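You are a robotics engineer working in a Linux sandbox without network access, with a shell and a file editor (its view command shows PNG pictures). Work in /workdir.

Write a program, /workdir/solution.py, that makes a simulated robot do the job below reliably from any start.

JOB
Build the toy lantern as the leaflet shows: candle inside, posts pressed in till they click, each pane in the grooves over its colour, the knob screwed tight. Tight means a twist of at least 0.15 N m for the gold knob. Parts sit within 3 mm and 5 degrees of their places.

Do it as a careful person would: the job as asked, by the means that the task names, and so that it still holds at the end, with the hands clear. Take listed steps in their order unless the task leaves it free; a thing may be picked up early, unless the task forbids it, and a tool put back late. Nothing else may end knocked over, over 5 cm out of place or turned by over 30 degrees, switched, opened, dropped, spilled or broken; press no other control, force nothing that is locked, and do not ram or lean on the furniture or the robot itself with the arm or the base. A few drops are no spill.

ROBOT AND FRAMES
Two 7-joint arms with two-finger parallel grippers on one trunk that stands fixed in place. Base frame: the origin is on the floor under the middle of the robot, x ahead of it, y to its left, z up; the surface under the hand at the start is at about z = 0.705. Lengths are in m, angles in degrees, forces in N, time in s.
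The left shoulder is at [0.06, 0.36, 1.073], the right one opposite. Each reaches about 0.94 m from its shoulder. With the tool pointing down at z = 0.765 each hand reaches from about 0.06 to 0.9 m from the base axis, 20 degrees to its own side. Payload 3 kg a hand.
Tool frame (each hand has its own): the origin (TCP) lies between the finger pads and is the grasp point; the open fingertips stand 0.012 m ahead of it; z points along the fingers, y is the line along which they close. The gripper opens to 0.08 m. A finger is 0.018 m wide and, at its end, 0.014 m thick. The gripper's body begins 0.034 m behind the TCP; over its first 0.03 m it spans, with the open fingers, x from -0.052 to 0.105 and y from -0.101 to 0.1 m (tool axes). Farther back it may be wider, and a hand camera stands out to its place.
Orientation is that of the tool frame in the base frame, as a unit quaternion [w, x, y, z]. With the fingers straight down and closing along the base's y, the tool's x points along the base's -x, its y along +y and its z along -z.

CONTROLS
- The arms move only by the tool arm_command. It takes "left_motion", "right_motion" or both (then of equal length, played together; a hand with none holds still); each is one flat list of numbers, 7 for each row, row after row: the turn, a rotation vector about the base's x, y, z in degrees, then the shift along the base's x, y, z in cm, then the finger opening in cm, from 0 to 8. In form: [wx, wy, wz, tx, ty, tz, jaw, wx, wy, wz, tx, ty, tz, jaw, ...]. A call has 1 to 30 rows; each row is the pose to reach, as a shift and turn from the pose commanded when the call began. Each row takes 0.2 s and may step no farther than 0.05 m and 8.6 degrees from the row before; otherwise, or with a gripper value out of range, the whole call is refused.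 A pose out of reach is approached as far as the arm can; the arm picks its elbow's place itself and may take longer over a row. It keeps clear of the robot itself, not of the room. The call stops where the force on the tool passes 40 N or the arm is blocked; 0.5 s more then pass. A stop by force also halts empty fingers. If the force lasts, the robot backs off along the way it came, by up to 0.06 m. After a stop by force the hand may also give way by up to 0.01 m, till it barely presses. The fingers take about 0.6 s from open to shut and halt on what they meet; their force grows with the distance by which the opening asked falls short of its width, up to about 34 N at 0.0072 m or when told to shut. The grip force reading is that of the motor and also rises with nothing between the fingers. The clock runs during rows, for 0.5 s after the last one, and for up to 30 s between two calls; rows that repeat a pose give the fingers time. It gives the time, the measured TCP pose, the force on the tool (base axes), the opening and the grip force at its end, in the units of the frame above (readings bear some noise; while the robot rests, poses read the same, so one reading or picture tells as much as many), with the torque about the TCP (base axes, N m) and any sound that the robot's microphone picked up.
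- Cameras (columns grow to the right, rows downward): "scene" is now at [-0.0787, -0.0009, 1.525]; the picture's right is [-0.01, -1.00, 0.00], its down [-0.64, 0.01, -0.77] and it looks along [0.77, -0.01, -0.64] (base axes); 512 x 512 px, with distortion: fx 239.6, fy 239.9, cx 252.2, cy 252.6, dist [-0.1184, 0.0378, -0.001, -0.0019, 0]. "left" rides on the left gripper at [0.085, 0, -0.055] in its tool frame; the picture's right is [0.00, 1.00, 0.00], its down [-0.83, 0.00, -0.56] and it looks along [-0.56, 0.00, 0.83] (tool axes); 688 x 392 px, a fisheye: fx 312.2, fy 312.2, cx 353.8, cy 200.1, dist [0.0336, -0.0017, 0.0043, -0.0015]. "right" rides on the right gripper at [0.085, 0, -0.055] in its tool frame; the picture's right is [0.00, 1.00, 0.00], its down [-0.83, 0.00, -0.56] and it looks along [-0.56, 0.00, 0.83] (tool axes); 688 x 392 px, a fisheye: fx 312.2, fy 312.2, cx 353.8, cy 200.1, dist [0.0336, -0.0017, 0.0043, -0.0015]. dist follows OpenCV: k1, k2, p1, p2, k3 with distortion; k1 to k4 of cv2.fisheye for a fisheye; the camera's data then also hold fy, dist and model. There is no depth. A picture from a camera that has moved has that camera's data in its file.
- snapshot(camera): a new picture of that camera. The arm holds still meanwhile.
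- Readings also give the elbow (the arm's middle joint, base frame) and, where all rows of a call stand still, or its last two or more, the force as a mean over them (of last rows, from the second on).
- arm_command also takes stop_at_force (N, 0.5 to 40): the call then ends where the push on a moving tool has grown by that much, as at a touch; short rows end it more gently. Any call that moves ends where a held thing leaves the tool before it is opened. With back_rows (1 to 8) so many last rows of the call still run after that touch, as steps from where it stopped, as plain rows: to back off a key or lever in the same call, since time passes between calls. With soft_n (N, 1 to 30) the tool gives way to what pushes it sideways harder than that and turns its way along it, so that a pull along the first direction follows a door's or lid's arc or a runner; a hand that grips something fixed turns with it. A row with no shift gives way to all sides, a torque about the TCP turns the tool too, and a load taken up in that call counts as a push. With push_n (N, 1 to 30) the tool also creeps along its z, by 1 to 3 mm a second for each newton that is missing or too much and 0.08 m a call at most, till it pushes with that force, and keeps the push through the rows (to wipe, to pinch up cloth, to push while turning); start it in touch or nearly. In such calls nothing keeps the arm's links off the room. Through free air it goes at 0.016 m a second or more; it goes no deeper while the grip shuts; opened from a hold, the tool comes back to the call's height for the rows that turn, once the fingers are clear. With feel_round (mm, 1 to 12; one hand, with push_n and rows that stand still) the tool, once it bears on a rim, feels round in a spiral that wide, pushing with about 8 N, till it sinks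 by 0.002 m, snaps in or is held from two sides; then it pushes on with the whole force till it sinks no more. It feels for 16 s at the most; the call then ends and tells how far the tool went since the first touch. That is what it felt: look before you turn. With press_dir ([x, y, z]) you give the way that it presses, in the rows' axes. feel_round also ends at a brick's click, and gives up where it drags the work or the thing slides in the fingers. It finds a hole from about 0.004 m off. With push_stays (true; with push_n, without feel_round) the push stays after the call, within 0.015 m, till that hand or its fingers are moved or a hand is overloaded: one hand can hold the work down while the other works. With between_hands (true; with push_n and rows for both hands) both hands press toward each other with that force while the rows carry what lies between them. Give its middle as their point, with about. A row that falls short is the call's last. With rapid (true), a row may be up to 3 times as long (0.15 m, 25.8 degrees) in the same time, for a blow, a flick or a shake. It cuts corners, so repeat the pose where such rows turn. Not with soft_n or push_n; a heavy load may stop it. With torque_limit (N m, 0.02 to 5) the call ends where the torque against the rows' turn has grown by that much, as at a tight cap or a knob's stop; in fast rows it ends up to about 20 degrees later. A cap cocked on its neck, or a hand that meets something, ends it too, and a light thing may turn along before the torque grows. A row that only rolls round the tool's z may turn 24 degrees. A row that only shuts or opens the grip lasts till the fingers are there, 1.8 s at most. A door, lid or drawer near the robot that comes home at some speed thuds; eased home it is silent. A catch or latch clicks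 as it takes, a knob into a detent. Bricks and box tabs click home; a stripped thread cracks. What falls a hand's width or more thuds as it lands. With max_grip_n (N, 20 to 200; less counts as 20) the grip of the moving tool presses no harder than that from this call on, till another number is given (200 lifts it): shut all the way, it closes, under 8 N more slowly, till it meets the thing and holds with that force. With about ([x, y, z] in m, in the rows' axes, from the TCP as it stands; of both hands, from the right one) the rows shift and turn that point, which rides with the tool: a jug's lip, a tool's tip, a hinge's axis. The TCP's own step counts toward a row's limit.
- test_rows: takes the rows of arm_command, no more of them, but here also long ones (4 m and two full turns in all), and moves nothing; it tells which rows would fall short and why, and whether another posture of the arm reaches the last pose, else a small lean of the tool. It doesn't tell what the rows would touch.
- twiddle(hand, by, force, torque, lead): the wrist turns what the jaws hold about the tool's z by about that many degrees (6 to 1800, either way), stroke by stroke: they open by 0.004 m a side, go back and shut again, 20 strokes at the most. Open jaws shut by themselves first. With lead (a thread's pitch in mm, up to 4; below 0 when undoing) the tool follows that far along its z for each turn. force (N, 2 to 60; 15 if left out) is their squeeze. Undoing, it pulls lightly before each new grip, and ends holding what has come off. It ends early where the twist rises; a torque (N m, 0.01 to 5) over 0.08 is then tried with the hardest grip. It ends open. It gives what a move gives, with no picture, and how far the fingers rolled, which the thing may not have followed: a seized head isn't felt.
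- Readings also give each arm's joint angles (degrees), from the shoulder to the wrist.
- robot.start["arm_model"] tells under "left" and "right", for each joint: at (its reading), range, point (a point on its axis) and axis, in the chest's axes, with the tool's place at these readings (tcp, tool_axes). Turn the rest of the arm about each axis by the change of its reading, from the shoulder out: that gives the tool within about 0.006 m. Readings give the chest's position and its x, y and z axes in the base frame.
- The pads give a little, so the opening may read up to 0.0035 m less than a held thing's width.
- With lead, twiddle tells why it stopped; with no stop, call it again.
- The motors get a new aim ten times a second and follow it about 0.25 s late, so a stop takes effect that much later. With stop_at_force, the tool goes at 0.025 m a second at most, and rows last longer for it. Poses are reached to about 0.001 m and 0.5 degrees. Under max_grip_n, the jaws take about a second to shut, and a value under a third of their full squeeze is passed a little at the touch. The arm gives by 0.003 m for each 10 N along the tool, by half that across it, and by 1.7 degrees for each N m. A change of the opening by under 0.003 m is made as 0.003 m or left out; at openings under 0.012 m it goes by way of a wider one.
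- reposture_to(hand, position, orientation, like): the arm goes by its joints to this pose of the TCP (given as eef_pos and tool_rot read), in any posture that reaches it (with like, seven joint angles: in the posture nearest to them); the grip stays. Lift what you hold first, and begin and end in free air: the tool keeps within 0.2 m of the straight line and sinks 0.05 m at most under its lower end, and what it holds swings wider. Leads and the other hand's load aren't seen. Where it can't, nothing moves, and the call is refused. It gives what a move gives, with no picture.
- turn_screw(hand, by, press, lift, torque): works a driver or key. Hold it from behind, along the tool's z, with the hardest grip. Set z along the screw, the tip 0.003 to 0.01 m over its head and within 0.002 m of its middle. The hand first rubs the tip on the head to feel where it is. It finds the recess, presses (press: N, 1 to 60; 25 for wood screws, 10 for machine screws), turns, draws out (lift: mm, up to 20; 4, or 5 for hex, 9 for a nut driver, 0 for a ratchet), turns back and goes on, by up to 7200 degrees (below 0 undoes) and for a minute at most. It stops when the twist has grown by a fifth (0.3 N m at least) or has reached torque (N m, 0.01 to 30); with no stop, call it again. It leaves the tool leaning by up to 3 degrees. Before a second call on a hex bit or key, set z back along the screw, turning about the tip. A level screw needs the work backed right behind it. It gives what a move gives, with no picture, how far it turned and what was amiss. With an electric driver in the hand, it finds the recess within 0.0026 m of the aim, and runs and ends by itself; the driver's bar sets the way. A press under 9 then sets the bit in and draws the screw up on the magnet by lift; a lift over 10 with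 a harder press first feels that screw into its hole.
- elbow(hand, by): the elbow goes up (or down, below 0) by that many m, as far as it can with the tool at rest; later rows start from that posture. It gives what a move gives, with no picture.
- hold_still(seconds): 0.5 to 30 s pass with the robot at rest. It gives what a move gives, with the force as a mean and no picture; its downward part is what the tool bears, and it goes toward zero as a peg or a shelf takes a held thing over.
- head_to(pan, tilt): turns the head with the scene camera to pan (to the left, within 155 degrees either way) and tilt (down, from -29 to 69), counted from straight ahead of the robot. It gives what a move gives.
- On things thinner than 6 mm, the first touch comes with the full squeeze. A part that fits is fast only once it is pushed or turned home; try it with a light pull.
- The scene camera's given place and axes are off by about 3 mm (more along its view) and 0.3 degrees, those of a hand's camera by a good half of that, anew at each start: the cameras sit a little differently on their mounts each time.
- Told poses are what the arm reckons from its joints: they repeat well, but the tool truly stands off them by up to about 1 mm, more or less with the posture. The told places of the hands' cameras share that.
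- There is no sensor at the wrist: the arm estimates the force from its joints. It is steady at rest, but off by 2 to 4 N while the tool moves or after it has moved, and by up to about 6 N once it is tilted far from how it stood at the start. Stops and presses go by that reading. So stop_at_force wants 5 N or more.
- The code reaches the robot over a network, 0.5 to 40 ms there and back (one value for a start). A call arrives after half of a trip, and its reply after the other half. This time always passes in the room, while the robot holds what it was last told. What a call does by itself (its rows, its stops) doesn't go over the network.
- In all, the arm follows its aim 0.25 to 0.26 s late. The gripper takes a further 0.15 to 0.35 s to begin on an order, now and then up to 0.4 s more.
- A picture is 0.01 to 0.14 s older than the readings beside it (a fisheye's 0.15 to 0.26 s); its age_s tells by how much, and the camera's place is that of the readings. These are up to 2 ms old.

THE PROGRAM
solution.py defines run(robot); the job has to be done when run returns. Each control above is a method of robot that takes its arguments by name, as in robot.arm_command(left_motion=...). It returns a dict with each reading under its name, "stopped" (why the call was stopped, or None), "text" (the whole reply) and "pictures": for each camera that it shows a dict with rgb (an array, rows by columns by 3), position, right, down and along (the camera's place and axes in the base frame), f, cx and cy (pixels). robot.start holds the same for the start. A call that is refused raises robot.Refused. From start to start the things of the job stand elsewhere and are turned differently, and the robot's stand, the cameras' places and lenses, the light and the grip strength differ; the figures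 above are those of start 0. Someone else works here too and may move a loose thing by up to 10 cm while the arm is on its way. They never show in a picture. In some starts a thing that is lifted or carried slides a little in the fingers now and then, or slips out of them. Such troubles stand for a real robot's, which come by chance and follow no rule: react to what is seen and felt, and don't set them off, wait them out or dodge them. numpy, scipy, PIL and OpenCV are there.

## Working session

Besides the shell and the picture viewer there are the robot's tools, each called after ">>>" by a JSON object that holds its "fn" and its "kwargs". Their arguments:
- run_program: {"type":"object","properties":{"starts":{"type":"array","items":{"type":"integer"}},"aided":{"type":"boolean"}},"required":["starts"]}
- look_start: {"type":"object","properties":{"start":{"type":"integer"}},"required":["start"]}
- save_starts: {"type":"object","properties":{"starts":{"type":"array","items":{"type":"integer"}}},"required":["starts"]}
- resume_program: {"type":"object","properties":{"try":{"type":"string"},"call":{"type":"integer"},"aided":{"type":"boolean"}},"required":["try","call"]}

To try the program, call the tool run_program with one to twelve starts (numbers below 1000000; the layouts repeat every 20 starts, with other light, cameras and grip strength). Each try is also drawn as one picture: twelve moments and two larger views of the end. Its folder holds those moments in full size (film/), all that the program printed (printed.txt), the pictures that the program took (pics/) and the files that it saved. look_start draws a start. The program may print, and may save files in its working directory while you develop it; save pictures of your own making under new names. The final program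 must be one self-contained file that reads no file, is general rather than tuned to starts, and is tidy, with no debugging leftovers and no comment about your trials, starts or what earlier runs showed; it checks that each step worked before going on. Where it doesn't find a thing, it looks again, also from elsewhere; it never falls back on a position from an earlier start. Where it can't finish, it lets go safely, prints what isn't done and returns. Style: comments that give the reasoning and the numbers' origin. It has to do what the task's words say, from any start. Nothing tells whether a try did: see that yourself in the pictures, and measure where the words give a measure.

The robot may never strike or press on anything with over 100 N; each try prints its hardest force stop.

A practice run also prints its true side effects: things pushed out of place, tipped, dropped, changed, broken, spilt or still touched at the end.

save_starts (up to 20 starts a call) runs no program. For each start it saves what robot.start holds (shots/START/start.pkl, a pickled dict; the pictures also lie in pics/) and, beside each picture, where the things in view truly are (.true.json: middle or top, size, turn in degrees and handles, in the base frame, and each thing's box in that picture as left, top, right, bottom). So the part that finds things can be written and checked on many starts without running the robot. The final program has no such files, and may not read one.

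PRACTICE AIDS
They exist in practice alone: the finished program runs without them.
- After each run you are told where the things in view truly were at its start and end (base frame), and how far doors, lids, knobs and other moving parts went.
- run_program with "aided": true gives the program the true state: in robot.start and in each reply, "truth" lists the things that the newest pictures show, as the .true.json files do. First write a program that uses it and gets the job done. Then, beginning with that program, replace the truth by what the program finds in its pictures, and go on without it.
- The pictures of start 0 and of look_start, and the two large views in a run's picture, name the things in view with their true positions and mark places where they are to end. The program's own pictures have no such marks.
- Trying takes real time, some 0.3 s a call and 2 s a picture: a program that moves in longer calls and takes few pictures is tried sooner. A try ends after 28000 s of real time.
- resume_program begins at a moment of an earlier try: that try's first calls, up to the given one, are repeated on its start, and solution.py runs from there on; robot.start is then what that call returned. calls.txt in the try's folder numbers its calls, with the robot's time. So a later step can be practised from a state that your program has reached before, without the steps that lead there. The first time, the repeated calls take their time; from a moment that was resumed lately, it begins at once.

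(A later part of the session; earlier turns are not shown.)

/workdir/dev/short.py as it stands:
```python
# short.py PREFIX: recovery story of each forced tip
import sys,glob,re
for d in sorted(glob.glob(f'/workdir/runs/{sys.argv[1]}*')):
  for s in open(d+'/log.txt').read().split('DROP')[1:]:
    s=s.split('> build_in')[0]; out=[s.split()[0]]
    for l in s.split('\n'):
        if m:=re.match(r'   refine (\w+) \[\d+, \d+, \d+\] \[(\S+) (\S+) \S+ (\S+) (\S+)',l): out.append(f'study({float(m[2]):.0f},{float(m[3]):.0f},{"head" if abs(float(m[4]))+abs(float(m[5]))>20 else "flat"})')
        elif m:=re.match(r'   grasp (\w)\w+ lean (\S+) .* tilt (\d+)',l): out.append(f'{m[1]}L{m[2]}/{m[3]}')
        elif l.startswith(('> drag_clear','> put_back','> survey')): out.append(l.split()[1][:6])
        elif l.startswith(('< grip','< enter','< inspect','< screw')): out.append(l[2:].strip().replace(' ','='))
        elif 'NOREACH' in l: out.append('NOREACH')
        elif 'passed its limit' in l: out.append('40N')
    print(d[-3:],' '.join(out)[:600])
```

>>> {"fn": "run_program", "kwargs": {"starts": [609,616,628,630,631,632], "aided": true}}

```text
start 609: the program ran to its end; ended at 746 s after 509 calls; force stops 0; side effects: none; picture: runs/069_start609/film.png
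truly, at the start (base frame, m): lantern base middle [0.49, 0.024, 0.72], turned 158.0 degrees; toy candle middle [0.366, 0.077, 0.729], turned -43.0 degrees; red picture pane middle [0.581, -0.201, 0.759], turned -91.0 degrees; yellow picture pane middle [0.521, -0.2, 0.759], turned -91.0 degrees; yellow picture pane middle [0.401, -0.198, 0.759], turned -91.0 degrees; red picture pane middle [0.461, -0.199, 0.759], turned -91.0 degrees; square lantern roof middle [0.432, -0.341, 0.758], turned -91.0 degrees; green lantern bead middle [0.344, 0.188, 0.713], turned -86.0 degrees; round lantern roof middle [0.552, -0.388, 0.724], turned 0.0 degrees; lantern post middle [0.555, 0.38, 0.774], turned -90.0 degrees; lantern post middle [0.555, 0.32, 0.774], turned -90.0 degrees; lantern post middle [0.555, 0.26, 0.774], turned -90.0 degrees; lantern post middle [0.555, 0.2, 0.774], turned -90.0 degrees; gold knob middle [0.4, 0.261, 0.721], turned 132.0 degrees; lantern leaflet middle [0.762, 0.169, 0.838], turned -85.0 degrees; tray of lantern posts middle [0.495, 0.29, 0.715], turned -90.0 degrees
truly, at the end (base frame, m): lantern base middle [0.49, 0.025, 0.72], turned 158.0 degrees; red picture pane middle [0.505, 0.064, 0.778], turned 158.0 degrees; yellow picture pane middle [0.451, 0.041, 0.778], turned -112.0 degrees; red picture pane middle [0.475, -0.013, 0.778], turned 158.0 degrees; square lantern roof middle [0.489, 0.025, 0.878], turned -112.0 degrees; green lantern bead middle [0.489, 0.025, 0.879], turned -109.0 degrees; round lantern roof middle [0.489, 0.025, 0.901], turned -6.0 degrees; lantern post middle [0.436, 0.002, 0.777], turned -22.0 degrees; lantern post middle [0.514, -0.029, 0.777], turned -22.0 degrees; lantern post middle [0.545, 0.049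, 0.777], turned -22.0 degrees; lantern post middle [0.467, 0.08, 0.777], turned -111.0 degrees; gold knob middle [0.401, 0.262, 0.721], turned 133.0 degrees; tray of lantern posts middle [0.495, 0.29, 0.715], turned -90.0 degrees; tray of lantern panes middle [0.489, -0.28, 0.716], turned -91.0 degrees; green hexagon block middle [0.708, -0.399, 0.724], turned -39.0 degrees; glockenspiel mallet middle [0.612, -0.57, 0.713], turned -90.0 degrees
truly, parts that move: left birch drawer slides from 0 (shut) to 304 (open) mm: 0 at the start, 0 to 0 on the way, 0 at the end; top grey drawer slides from 0 (shut) to 296 (open) mm: 0 at the start, 0 to 0 on the way, 0 at the end; middle birch drawer slides from 0 (shut) to 304 (open) mm: 0 at the start, 0 to 0 on the way, 0 at the end
The candle slipped out of the fingers.
The candle is not seen in its place: looking for it.
The candle is set down again.
Looking for the candle again.
Not finished: the left arm can't get to where it is needed. Not built in: knob.
The knob is set down again.

start 616: the program ran to its end; ended at 891 s after 587 calls; force stops 0; side effects: none; picture: runs/069_start616/film.png
truly, at the start (base frame, m): lantern base middle [0.489, 0.038, 0.72], turned 100.0 degrees; toy candle middle [0.427, 0.42, 0.734], turned -61.0 degrees; red picture pane middle [0.532, -0.16, 0.759], turned -90.0 degrees; yellow picture pane middle [0.472, -0.16, 0.759], turned -90.0 degrees; yellow picture pane middle [0.352, -0.16, 0.759], turned -90.0 degrees; red picture pane middle [0.412, -0.16, 0.759], turned -90.0 degrees; square lantern roof middle [0.384, -0.302, 0.758], turned -90.0 degrees; green lantern bead middle [0.328, 0.441, 0.718], turned 60.0 degrees; round lantern roof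 middle [0.503, -0.317, 0.724], turned 88.0 degrees; lantern post middle [0.505, 0.43, 0.774], turned -90.0 degrees; lantern post middle [0.505, 0.37, 0.774], turned -90.0 degrees; lantern post middle [0.505, 0.31, 0.774], turned -90.0 degrees; lantern post middle [0.505, 0.25, 0.774], turned -90.0 degrees; gold knob middle [0.339, 0.072, 0.716], turned -163.0 degrees; blue stacking ring middle [0.635, -0.12, 0.714], turned -90.0 degrees; red cube block middle [0.68, -0.19, 0.721], turned -90.0 degrees
truly, at the end (base frame, m): lantern base middle [0.494, 0.038, 0.72], turned 96.0 degrees; red picture pane middle [0.453, 0.034, 0.778], turned -84.0 degrees; yellow picture pane middle [0.499, -0.003, 0.778], turned -174.0 degrees; square lantern roof middle [0.494, 0.037, 0.878], turned -84.0 degrees; green lantern bead middle [0.494, 0.037, 0.879], turned 36.0 degrees; round lantern roof middle [0.495, 0.037, 0.901], turned 98.0 degrees; lantern post middle [0.448, 0.075, 0.777], turned 6.0 degrees; lantern post middle [0.457, -0.008, 0.777], turned 6.0 degrees; lantern post middle [0.54, 0.001, 0.777], turned 6.0 degrees; gold knob middle [0.494, 0.037, 0.926], turned -10.0 degrees; tray of lantern posts middle [0.445, 0.34, 0.715], turned -90.0 degrees; glockenspiel mallet middle [0.562, -0.52, 0.713], turned -90.0 degrees; green hexagon block middle [0.658, -0.349, 0.724], turned -39.0 degrees; tray of lantern panes middle [0.441, -0.24, 0.716], turned -90.0 degrees; toy glockenspiel middle [0.65, -0.52, 0.718], turned -90.0 degrees; yellow triangle block middle [0.685, -0.293, 0.724], turned -56.0 degrees
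truly, parts that move: shape sorter lid turns from 0 (shut) to 115 (open) degrees: -0 at the start, -0 to -0 on the way, -0 at the end; left birch drawer slides from 0 (shut) to 304 (open) mm: 0 at the start, 0 to 0 on the way, 0 at the end; top grey drawer slides from 0 (shut) to 296 (open) mm: 0 at the start, 0 to 0 on the way, 0 at the end; middle birch drawer slides from 0 (shut) to 304 (open) mm: 0 at the start, 0 to 0 on the way, 0 at the end
The candle slipped out of the fingers.
The candle is not seen in its place: looking for it.
The knob slipped out of the fingers.
The knob is not seen in its place: looking for it.
The lantern is built and its knob is tight.

start 628: the program ran to its end; ended at 993 s after 636 calls; force stops 0; side effects: none; picture: runs/069_start628/film.png
truly, at the start (base frame, m): lantern base middle [0.603, -0.046, 0.72], turned 29.0 degrees; toy candle middle [0.513, 0.317, 0.734], turned 29.0 degrees; red picture pane middle [0.632, -0.26, 0.759], turned -90.0 degrees; yellow picture pane middle [0.572, -0.26, 0.759], turned -90.0 degrees; yellow picture pane middle [0.452, -0.26, 0.759], turned -90.0 degrees; red picture pane middle [0.512, -0.26, 0.759], turned -90.0 degrees; square lantern roof middle [0.484, -0.402, 0.758], turned -90.0 degrees; green lantern bead middle [0.451, -0.047, 0.713], turned -166.0 degrees; round lantern roof middle [0.62, -0.395, 0.724], turned -90.0 degrees; lantern post middle [0.605, 0.33, 0.774], turned -90.0 degrees; lantern post middle [0.605, 0.27, 0.774], turned -90.0 degrees; lantern post middle [0.605, 0.21, 0.774], turned -90.0 degrees; lantern post middle [0.605, 0.15, 0.774], turned -90.0 degrees; gold knob middle [0.55, 0.42, 0.716], turned 53.0 degrees; tray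 of lantern panes middle [0.54, -0.34, 0.716], turned -90.0 degrees; lantern leaflet middle [0.819, 0.142, 0.838], turned -90.0 degrees
truly, at the end (base frame, m): lantern base middle [0.607, -0.046, 0.72], turned 26.0 degrees; red picture pane middle [0.589, -0.008, 0.778], turned -154.0 degrees; yellow picture pane middle [0.57, -0.064, 0.778], turned 116.0 degrees; red picture pane middle [0.625, -0.084, 0.778], turned -154.0 degrees; square lantern roof middle [0.608, -0.046, 0.878], turned -64.0 degrees; green lantern bead middle [0.608, -0.046, 0.879], turned -170.0 degrees; round lantern roof middle [0.608, -0.046, 0.901], turned -94.0 degrees; lantern post middle [0.587, -0.102, 0.777], turned -64.0 degrees; lantern post middle [0.663, -0.066, 0.777], turned -65.0 degrees; lantern post middle [0.627, 0.01, 0.777], turned -64.0 degrees; lantern post middle [0.551, -0.026, 0.777], turned -154.0 degrees; gold knob middle [0.608, -0.046, 0.926], turned 86.0 degrees; tray of lantern panes middle [0.54, -0.34, 0.716], turned -90.0 degrees; tray of lantern posts middle [0.545, 0.24, 0.715], turned -90.0 degrees; green hexagon block middle [0.758, -0.449, 0.724], turned -39.0 degrees; blue cylinder block middle [0.758, -0.343, 0.724], turned -73.0 degrees
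truly, parts that move: top grey drawer slides from 0 (shut) to 296 (open) mm: 0 at the start, 0 to 0 on the way, 0 at the end; left birch drawer slides from 0 (shut) to 304 (open) mm: 0 at the start, 0 to 0 on the way, 0 at the end; middle birch drawer slides from 0 (shut) to 304 (open) mm: 0 at the start, 0 to 0 on the way, 0 at the end
The candle slipped out of the fingers.
The candle is not seen in its place: looking for it.
The knob slipped out of the fingers.
The knob is not seen in its place: looking for it.
The knob can't be gripped where it is: trying to draw it clear.
Looking for the knob again.
The lantern is built and its knob is tight.

start 630: the program ran to its end; ended at 993 s after 666 calls; force stops 0; side effects: none; picture: runs/069_start630/film.png
truly, at the start (base frame, m): lantern base middle [0.648, 0.028, 0.72], turned -163.0 degrees; toy candle middle [0.526, 0.502, 0.729], turned -174.0 degrees; red picture pane middle [0.682, -0.21, 0.759], turned -90.0 degrees; yellow picture pane middle [0.622, -0.21, 0.759], turned -90.0 degrees; yellow picture pane middle [0.502, -0.21, 0.759], turned -90.0 degrees; red picture pane middle [0.562, -0.21, 0.759], turned -90.0 degrees; square lantern roof middle [0.534, -0.352, 0.758], turned -90.0 degrees; green lantern bead middle [0.591, 0.488, 0.713], turned 19.0 degrees; round lantern roof middle [0.677, -0.337, 0.724], turned -49.0 degrees; lantern post middle [0.646, 0.376, 0.774], turned -88.0 degrees; lantern post middle [0.648, 0.316, 0.774], turned -88.0 degrees; lantern post middle [0.65, 0.256, 0.774], turned -88.0 degrees; lantern post middle [0.652, 0.196, 0.774], turned -88.0 degrees; gold knob middle [0.48, 0.363, 0.721], turned -130.0 degrees; tray of lantern posts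 middle [0.589, 0.284, 0.715], turned -88.0 degrees; lantern leaflet middle [0.893, 0.209, 0.838], turned -78.0 degrees
truly, at the end (base frame, m): lantern base middle [0.652, 0.031, 0.72], turned -165.0 degrees; yellow picture pane middle [0.612, 0.021, 0.778], turned -75.0 degrees; red picture pane middle [0.663, -0.01, 0.778], turned -166.0 degrees; square lantern roof middle [0.653, 0.03, 0.878], turned -75.0 degrees; green lantern bead middle [0.653, 0.03, 0.879], turned 1.0 degrees; round lantern roof middle [0.653, 0.03, 0.901], turned -44.0 degrees; lantern post middle [0.622, -0.02, 0.777], turned 15.0 degrees; lantern post middle [0.704, 0.001, 0.777], turned 15.0 degrees; lantern post middle [0.601, 0.061, 0.777], turned -75.0 degrees; gold knob middle [0.653, 0.03, 0.926], turned -46.0 degrees; tray of lantern panes middle [0.589, -0.29, 0.716], turned -90.0 degrees; tray of lantern posts middle [0.589, 0.284, 0.715], turned -88.0 degrees; glockenspiel mallet middle [0.712, -0.57, 0.713], turned -90.0 degrees; middle birch drawer middle [0.581, -0.378, 0.591], slid to 0.0 (shut 0.0, open 0.304)
truly, parts that move: left birch drawer slides from 0 (shut) to 304 (open) mm: 0 at the start, 0 to 0 on the way, 0 at the end; top grey drawer slides from 0 (shut) to 296 (open) mm: 0 at the start, 0 to 0 on the way, 0 at the end; middle birch drawer slides from 0 (shut) to 304 (open) mm: 0 at the start, 0 to 0 on the way, 0 at the end
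The candle slipped out of the fingers.
The candle is not seen in its place: looking for it.
The candle is set down again.
Looking for the candle again.
The knob slipped out of the fingers.
The knob is not seen in its place: looking for it.
Looking for the knob again.
The lantern is built and its knob is tight.

start 631: the program ran to its end; ended at 970 s after 658 calls; force stops 0; side effects: none; picture: runs/069_start631/film.png
truly, at the start (base frame, m): lantern base middle [0.611, -0.083, 0.72], turned -41.0 degrees; toy candle middle [0.464, -0.131, 0.729], turned -28.0 degrees; red picture pane middle [0.632, -0.31, 0.759], turned -90.0 degrees; yellow picture pane middle [0.572, -0.31, 0.759], turned -90.0 degrees; yellow picture pane middle [0.452, -0.31, 0.759], turned -90.0 degrees; red picture pane middle [0.512, -0.31, 0.759], turned -90.0 degrees; square lantern roof middle [0.484, -0.452, 0.758], turned -90.0 degrees; green lantern bead middle [0.551, 0.299, 0.718], turned 146.0 degrees; round lantern roof middle [0.62, -0.445, 0.724], turned -90.0 degrees; lantern post middle [0.605, 0.28, 0.774], turned -90.0 degrees; lantern post middle [0.605, 0.22, 0.774], turned -90.0 degrees; lantern post middle [0.605, 0.16, 0.774], turned -90.0 degrees; lantern post middle [0.605, 0.1, 0.774], turned -90.0 degrees; gold knob middle [0.381, 0.264, 0.716], turned -23.0 degrees; lantern leaflet middle [0.843, 0.114, 0.838], turned -95.0 degrees; tray of lantern panes middle [0.54, -0.39, 0.716], turned -90.0 degrees
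truly, at the end (base frame, m): lantern base middle [0.611, -0.082, 0.72], turned -41.0 degrees; yellow picture pane middle [0.579, -0.055, 0.778], turned -131.0 degrees; red picture pane middle [0.583, -0.113, 0.778], turned 139.0 degrees; square lantern roof middle [0.612, -0.082, 0.878], turned -41.0 degrees; round lantern roof middle [0.612, -0.082, 0.901], turned -100.0 degrees; lantern post middle [0.552, -0.086, 0.777], turned -41.0 degrees; lantern post middle [0.615, -0.141, 0.777], turned -41.0 degrees; lantern post middle [0.607, -0.023, 0.777], turned -131.0 degrees; gold knob middle [0.612, -0.082, 0.926], turned -14.0 degrees; tray of lantern panes middle [0.539, -0.39, 0.716], turned -90.0 degrees; tray of lantern posts middle [0.545, 0.19, 0.715], turned -90.0 degrees; blue cylinder block middle [0.758, -0.393, 0.724], turned -73.0 degrees; green hexagon block middle [0.758, -0.499, 0.724], turned -39.0 degrees; yellow triangle block middle [0.785, -0.443, 0.724], turned -56.0 degrees; blue stacking ring middle [0.735, -0.27, 0.714], turned -90.0 degrees; middle birch drawer middle [0.531, -0.478, 0.591], slid to 0.0 (shut 0.0, open 0.304)
truly, parts that move: left birch drawer slides from 0 (shut) to 304 (open) mm: 0 at the start, 0 to 0 on the way, 0 at the end; top grey drawer slides from 0 (shut) to 296 (open) mm: 0 at the start, 0 to 0 on the way, 0 at the end; middle birch drawer slides from 0 (shut) to 304 (open) mm: 0 at the start, 0 to 0 on the way, 0 at the end
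The candle slipped out of the fingers.
The candle is not seen in its place: looking for it.
The knob slipped out of the fingers.
The knob is not seen in its place: looking for it.
The lantern is built and its knob is tight.

start 632: the program ran to its end; ended at 942 s after 633 calls; force stops 0; side effects: none; picture: runs/069_start632/film.png
truly, at the start (base frame, m): lantern base middle [0.688, -0.02, 0.72], turned 163.0 degrees; toy candle middle [0.622, 0.165, 0.734], turned 21.0 degrees; red picture pane middle [0.732, -0.26, 0.759], turned -90.0 degrees; yellow picture pane middle [0.672, -0.26, 0.759], turned -90.0 degrees; yellow picture pane middle [0.552, -0.26, 0.759], turned -90.0 degrees; red picture pane middle [0.612, -0.26, 0.759], turned -90.0 degrees; square lantern roof middle [0.584, -0.402, 0.758], turned -90.0 degrees; green lantern bead middle [0.567, -0.049, 0.713], turned -143.0 degrees; round lantern roof middle [0.715, -0.406, 0.724], turned -153.0 degrees; lantern post middle [0.709, 0.319, 0.774], turned -94.0 degrees; lantern post middle [0.704, 0.259, 0.774], turned -94.0 degrees; lantern post middle [0.7, 0.2, 0.774], turned -94.0 degrees; lantern post middle [0.695, 0.14, 0.774], turned -94.0 degrees; gold knob middle [0.529, 0.231, 0.721], turned -100.0 degrees; tray of lantern panes middle [0.64, -0.34, 0.716], turned -90.0 degrees; tray of lantern posts middle [0.642, 0.234, 0.715], turned -94.0 degrees
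truly, at the end (base frame, m): lantern base middle [0.688, -0.021, 0.72], turned 166.0 degrees; yellow picture pane middle [0.648, -0.011, 0.778], turned -104.0 degrees; red picture pane middle [0.678, -0.062, 0.778], turned 166.0 degrees; square lantern roof middle [0.688, -0.02, 0.878], turned -104.0 degrees; green lantern bead middle [0.688, -0.02, 0.879], turned -112.0 degrees; round lantern roof middle [0.688, -0.02, 0.901], turned -168.0 degrees; lantern post middle [0.637, -0.051, 0.777], turned -15.0 degrees; lantern post middle [0.719, -0.072, 0.777], turned -104.0 degrees; lantern post middle [0.658, 0.03, 0.777], turned -104.0 degrees; gold knob middle [0.688, -0.02, 0.926], turned 14.0 degrees; tray of lantern panes middle [0.641, -0.34, 0.716], turned -90.0 degrees; tray of lantern posts middle [0.642, 0.234, 0.715], turned -94.0 degrees
truly, parts that move: left birch drawer slides from 0 (shut) to 304 (open) mm: 0 at the start, 0 to 0 on the way, 0 at the end; middle birch drawer slides from 0 (shut) to 304 (open) mm: 0 at the start, 0 to 0 on the way, 0 at the end; top grey drawer slides from 0 (shut) to 296 (open) mm: 0 at the start, 0 to 0 on the way, 0 at the end
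The candle slipped out of the fingers.
The candle is not seen in its place: looking for it.
The candle is set down again.
Looking for the candle again.
The knob slipped out of the fingers.
The knob is not seen in its place: looking for it.
The lantern is built and its knob is tight.
```

```bash
cd /workdir; python3 dev/short.py 069; tac runs/069_start609/log.txt | sed '/> lift/q' | tac | cut -c1-330 | head -12; python3 dev/t31.py 069 | cut -c1-130
```

```text
609 candle survey study(406,180,flat) lL90/15 grip=True put_ba survey lL0/0 grip=True enter=True inspect=0.5
616 candle survey study(384,394,flat) lL-45/45 grip=True enter=True inspect=0.2
616 knob survey lL0/0 grip=True enter=True screw=True inspect=-0.1
628 candle survey study(484,286,flat) lL-45/47 grip=True enter=True inspect=0.6
628 knob survey drag_c lL0/0 survey lL0/0 grip=True enter=True screw=True inspect=0.3
630 candle survey study(557,374,flat) lL90/0 grip=True put_ba survey lL0/0 grip=True enter=True inspect=0.6
630 knob survey lL0/0 survey lL0/0 grip=True enter=True screw=True inspect=0.2
631 candle survey study(529,93,flat) lL60/33 grip=True enter=True inspect=0.4
631 knob survey lL0/0 grip=True enter=True screw=False inspect=-0.0 grip=True screw=True inspect=0.5
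632 candle survey study(631,141,flat) lL90/0 grip=True put_ba survey rL0/0 grip=True enter=True inspect=0.7
632 knob survey lL0/0 grip=True enter=True screw=True inspect=0.1
> lift left 
    c490 t716 l [400.8 261.6 748.8 -0.0 -0.2 -10.3] F 0.2 1.8 -0.7 Tz -0.01 w 27.3   T[1, 0, 3] tilt 0 G 20.9 E 113 J -69 -74 112 152 102 66 -51
    c493 t720 l [436.9 264.3 980.2 19.8 37.3 -28.3] F -3.1 1.6 -2.0 Tz -0.03 w 27.3   T[0, 1, 3] tilt 42 G 21.3 E 122 J -84 -62 88 122 32 104 -52
    c494 t722 l [452.2 265.5 832.7 33.4 47.0 -34.9] F -3.3 0.3 -0.3 Tz -0.29 w 27.3 row 9 (left hand): the arm was blocked (forearm on something outside) ['the left forearm leant on something, up to 39 N'] T[0, 0, 3] tilt 58 G 21.5 E 114 J -97 -73 111 112 33 100 -52
    c496 t725 l [459.6 419.3 1019.8 0.0 14.7 -0.4] F -0.1 2.1 0.6 Tz 0.12 w 27.3  ['the left forearm leant on something, up to 9 N'] T[1, 1, 3] tilt 15 G 20.7 E 125 J -93 -60 72 134 46 90 -49
    c498 t729 l [451.1 265.6 838.7 33.6 47.4 -35.2] F -3.7 -0.8 -0.9 Tz -0.37 w 27.3 row 16 (left hand): the arm was blocked (forearm on something outside) ['the left forearm leant on something, up to 18 N'] T[0, 1, 4] tilt 58 G 21.2 E 114 J -97 -72 110 112 32 101 -52
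> clear_away
> put_back left
    c500 t732 l [414.8 262.4 979.5 4.7 15.1 -16.8] F 1.2 1.5 -0.1 Tz -0.01 w 27.3  ['the left forearm leant on something, up to 7 N'] T[0, 0, 4] tilt 16 G 20.4 E 123 J -67 -65 74 142 51 90 -46
    c501 t735 l [400.2 261.2 775.4 0.1 -0.1 -10.1] F 0.4 4.3 0.1 Tz 0.04 w 27.3   T[1, 1, 3] tilt 0 G 20.8 E 116 J -68 -70 108 154 97 64 -50
    c502 t738 l [401.5 261.0 724.3 -0.3 0.0 -10.1] F 0.6 1.9 -0.8 Tz -0.05 w 27.3 row 11 (left hand): TOUCH  T[1, 1, 2] tilt 0 G 21.2 E 113 J -73 -74 116 150 105 63 -53
> let_go left
069_start616 final rel 2175 -25/-42/-9/0.0 -10/-27/-3/-0.2 4/-13/4/-0.4 18/-3/21/-0.3 20/-2/30/-0.4 22/-1/18/-0.4 24/-1/20/-0.4 26
069_start628 final rel 2165 -26/-36/13/0.0 -10/-21/23/-0.1 -8/-19/19/-0.3 -6/-17/22/-0.4 -4/-17/19/-0.6 -2/-15/19/-0.7 0/-13/26/-0
069_start630 final rel 2169 -27/-37/3/0.0 -12/-22/11/-0.1 -9/-20/6/-0.1 -8/-19/-10/-0.1 6/-7/20/-0.6 8/-6/19/-0.7 10/-4/32/-0.7 12
069_start631 final rel 2164 -26/-36/9/0.0 -11/-21/2/-0.1 3/-9/12/-0.9 5/-8/12/-1.2 6/-6/18/-1.3 8/-4/14/-1.4 10/-3/18/-1.3 12/-1/2
069_start632 final rel 2172 -26/-36/1/0.0 -11/-21/11/-0.1 -9/-19/14/-0.1 -7/-17/13/-0.1 -6/-16/18/-0.2 -3/-14/19/-0.2 -1/-12/28/-0
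```

```bash
cd /workdir && grep -l "leant\|rammed\|forearm" runs/*/log.txt | sed 's/runs.//;s/.log.txt//' | tr '\n' ' '; echo; python3 - <<'EOF'
import glob,re
for d in sorted(glob.glob('runs/05[78]_*')+glob.glob('runs/069_*')+glob.glob('runs/046_*')):
    step='begin'; low={}; n=0
    for l in open(d+'/log.txt'):
        if l.startswith('> build_in'): n+=1; step=f'{n}'
        m=re.search(r' ([lr]) \[.* E (\d+) J (\S+) (\S+) (\S+)',l)
        if m and int(m[2])<124:
            k=m[1]+step; low[k]=min(low.get(k,(999,)),(int(m[2]),int(m[5])))
    print(d[-3:],' '.join(f'{k}:{v[0]}/{v[1]}' for k,v in low.items()), 'REPOSTURE'*('REPOSTURE' in open(d+'/log.txt').read()), end=' | ')
EOF
```

```text
069_start609 
530 l1:121/16 l3:120/23 r6:121/12 r7:123/18 r8:117/29  | 531 l3:118/16 l4:117/19 l13:123/56  | 532 lbegin:123/3 l1:116/16 l2:122/19 l3:112/39 l4:115/19 r6:119/5 r8:118/24 r9:123/26 r11:123/27 r12:118/39 l13:121/54  | 533 rbegin:123/0 lbegin:121/16 l1:115/16 l2:117/17 l3:117/21 l4:123/23  | 534 lbegin:123/4 r4:120/20 l11:123/22 l13:122/47  | 535 l3:123/23 l4:123/26 r9:117/30 l9:114/73  | 536   | 537 l1:120/13 l3:120/26 l4:117/28 l13:119/102  | 538 l1:118/13 l3:119/20 r4:117/21 l5:121/16 l13:121/57  | 539 lbegin:115/9 r1:119/10 l2:118/-5 r3:113/28 l4:116/-17 l5:121/-9 r6:120/12 r7:123/15 r8:117/27 l11:123/-20 r12:123/9 r13:117/12  | 560 r1:117/12 l4:120/17 r6:116/18 r8:122/8 r9:119/10 r13:123/43  | 561 lbegin:107/8 r1:122/11 r2:115/23 r3:114/28 l4:114/-20 l5:117/-17 r6:122/9 r7:123/23 r8:121/25 r12:121/18 r13:117/24  | 562 l2:121/7  | 563 l11:110/61  | 564 l1:118/13 l3:122/21 l4:114/21 l5:121/20 r6:120/21 r9:123/12 l13:123/49  | 565 l1:118/24 l2:116/30 l3:117/31 l5:123/34 l13:120/68  | 566 l1:121/14 l2:121/20 l3:121/23 r7:122/18 r8:121/6  | 567 l2:123/29 l3:123/33 l13:121/100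  | 568 l1:121/17 l2:122/27 l3:119/29 r12:123/137  | 569   | 570 l1:121/13 l3:119/19 r6:122/12 r7:123/16 r8:118/27  | 571 l3:118/16 l4:117/17 l13:123/56  | 572 lbegin:123/2 l1:116/13 l2:123/16 l3:118/14 l4:116/20 r6:119/5 r7:123/18 r8:118/21 r9:123/22 r11:122/34 r12:117/46 l13:121/54  | 573 rbegin:123/10 lbegin:122/2 l1:115/17 l2:117/18 l3:118/22 l4:122/28 l5:121/28 r6:122/16 r7:117/16 r8:115/4 r9:123/10 r10:123/24 l11:122/26 r12:122/7 l13:121/47  | 574 lbegin:123/3 r4:120/21 l13:123/41  | 575 l3:123/20  | 576   | 577 l1:120/17 l3:120/30 l4:117/31 r12:121/131 r13:120/103 l13:122/65  | 578 lbegin:123/20 l1:117/19 l3:119/24 r4:117/22 l5:121/20 l13:121/59  | 579 lbegin:115/2 r1:118/8 l2:118/-6 r3:112/27 l4:116/-17 l5:121/-9 r6:120/12 r7:116/-51 l7:117/42  | 609 l1:108/114 l2:111/101 l3:110/99 l4:110/99 l5:110/101 l6:122/72 l11:109/108 l13:112/116  | 616 l13:117/120  | 628 l1:120/-3 l2:122/18 l3:119/20 r12:123/138  | 630 l1:104/53 l2:117/69 l3:116/48 l4:120/62 r6:121/16 r7:123/20 r8:117/31 l11:118/53 l13:114/51  | 631 r1:123/17 l1:118/-23 l3:119/1 l4:118/4 l13:122/-6  | 632 lbegin:123/0 r1:118/16 l2:123/5 l3:114/26 l4:116/8 r6:119/6 r8:118/25 r9:123/27 r11:122/35 r12:117/46 l13:122/2  | 
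```

View /workdir/runs/069_start609/film.png

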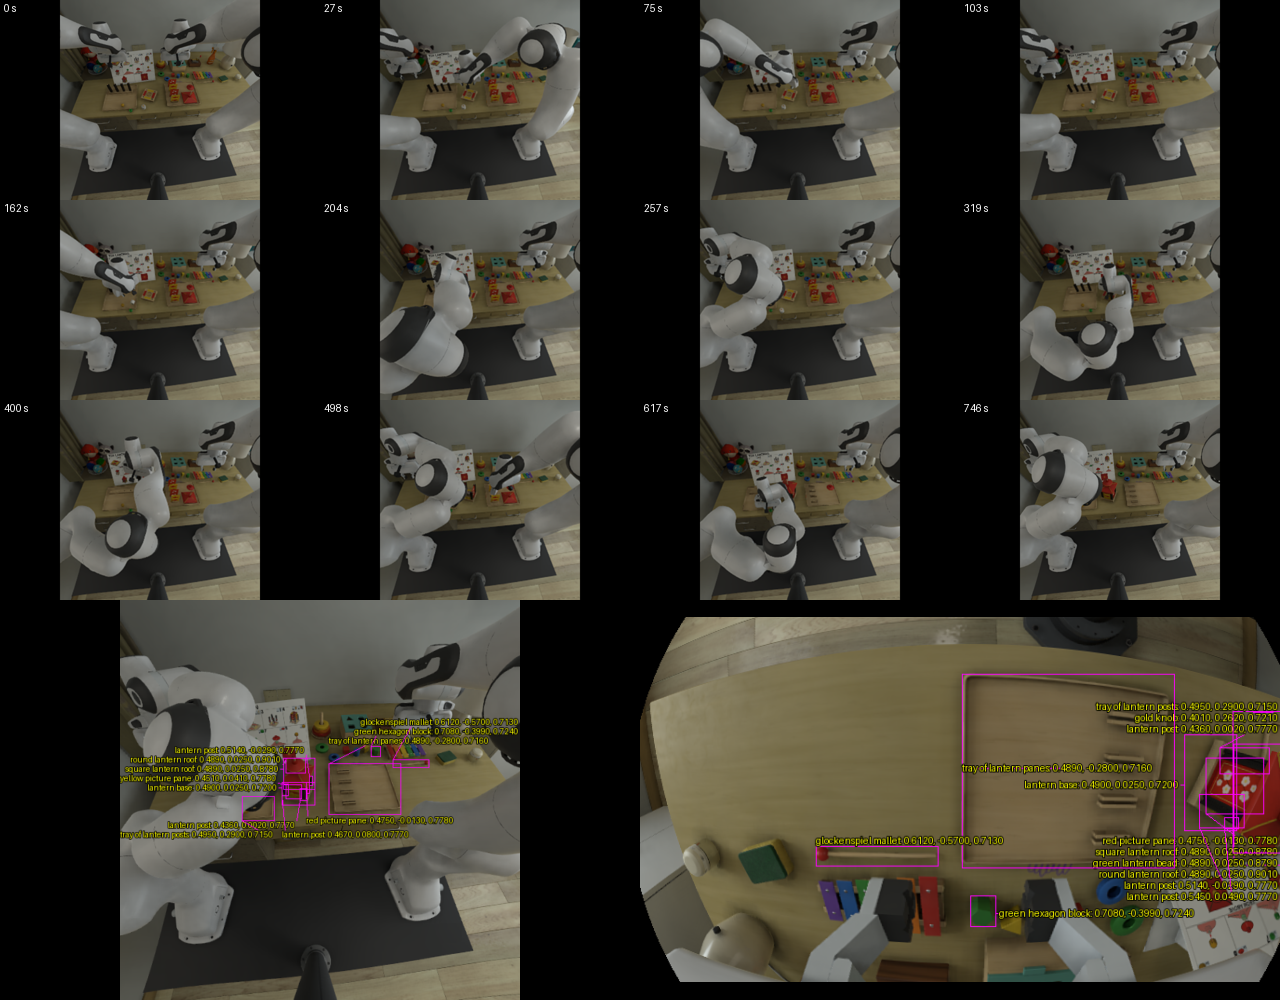

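```bash
cd /workdir && sed -n '/> put_back/,/> build_in/p' runs/069_start609/log.txt | grep "^    c" | sed 's/F .* E /E /' | head -12 | cut -c1-110; python3 - <<'EOF'
import glob,re,collections
c=collections.Counter(); ex=[]
for d in sorted(glob.glob('runs/05[78]_*')+glob.glob('runs/046_*')+glob.glob('runs/044_*')+glob.glob('runs/061_*')):
    for l in open(d+'/log.txt'):
        m=re.search(r' ([lr]) \[(\S+) (\S+) (\S+) .* E (\d+) J (.*)',l)
        if m and abs(float(m[2])-460)<3 and abs(float(m[3]))>415 and abs(float(m[4])-1020)<3:
            c[d[5:8]=='061',int(m[5])//3*3]+=1
print(sorted(c.items()))
EOF
grep -c REPOSTURE runs/*/log.txt | grep -v ":0" | tr '\n' ' '
```

```text
    c112 t190 l [407.3 105.1 895.9 -3.0 -28.9 -171.4] E 137 J -46 -18 97 163 27 -7 -146
    c113 t193 l [348.5 102.5 789.6 25.0 -43.6 -150.4] E 117 J -38 -65 123 154 36 15 -96
    c114 t196 l [347.7 102.2 736.3 25.3 -43.3 -150.1] E 114 J -44 -69 131 149 37 12 -91
    c115 t197 l [347.7 102.2 736.4 25.0 -43.2 -149.5] E 114 J -45 -69 132 150 37 11 -91
    c116 t198 l [347.7 102.2 736.4 25.0 -43.2 -149.5] E 114 J -45 -69 132 150 37 11 -91
    c117 t200 l [347.7 102.0 783.9 25.0 -43.2 -149.5] E 117 J -39 -65 124 154 36 15 -94
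    c119 t204 l [400.0 247.6 938.0 33.4 5.3 -80.9] E 124 J -52 -59 85 148 32 66 -82
    c120 t207 l [459.7 419.9 1019.7 -0.2 15.1 -0.3] E 128 J -91 -54 72 135 42 87 -46
    c122 t210 r [460.3 -119.7 1020.9 -0.2 14.9 0.1] E 139 J 5 -3 23 128 9 69 24
    c125 t212 r [660.1 -121.3 1019.9 -0.2 14.9 0.1] E 131 J 3 30 22 84 -5 82 25
    c128 t215 r [661.6 -419.7 1020.2 0.2 15.1 0.0] E 134 J -16 22 13 94 -6 79 -2
    c131 t217 r [460.6 -420.3 1020.2 0.1 15.1 0.0] E 140 J -18 -12 10 138 0 69 -9
[((False, 114), 5), ((False, 117), 5), ((False, 120), 2), ((False, 123), 2), ((False, 126), 3), ((False, 129), 5), ((False, 132), 5), ((False, 135), 36), ((False, 138), 487), ((True, 114), 21), ((True, 117), 15), ((True, 120), 6), ((True, 123), 16), ((True, 126), 6), ((True, 129), 18), ((True, 132), 24), ((True, 135), 27), ((True, 138), 264)]
runs/035_start417/log.txt:1 
```

```bash
cd /workdir; ls; ls old runs | tail -40; wc -l src/*
```

```text
__pycache__
dev
old
pics
runs
shots
solution.py
src
start0
tools_show.py
062_start602
062_start603
063_start604
063_start605
063_start606
063_start607
063_start608
063_start609
063_start610
063_start611
063_start612
063_start613
063_start614
063_start615
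064_start607
065_start607
066_start607
067_start616
067_start617
067_start618
067_start619
067_start620
067_start621
067_start622
067_start623
067_start624
067_start625
068_start616
068_start619
068_start620
068_start623
068_start624
068_start626
068_start628
069_start609
069_start616
069_start628
069_start630
069_start631
069_start632
   419 src/a_geom.py
    91 src/b_parts.py
   331 src/c_hand.py
   420 src/d_scene.py
   683 src/e_job.py
  1944 total
```

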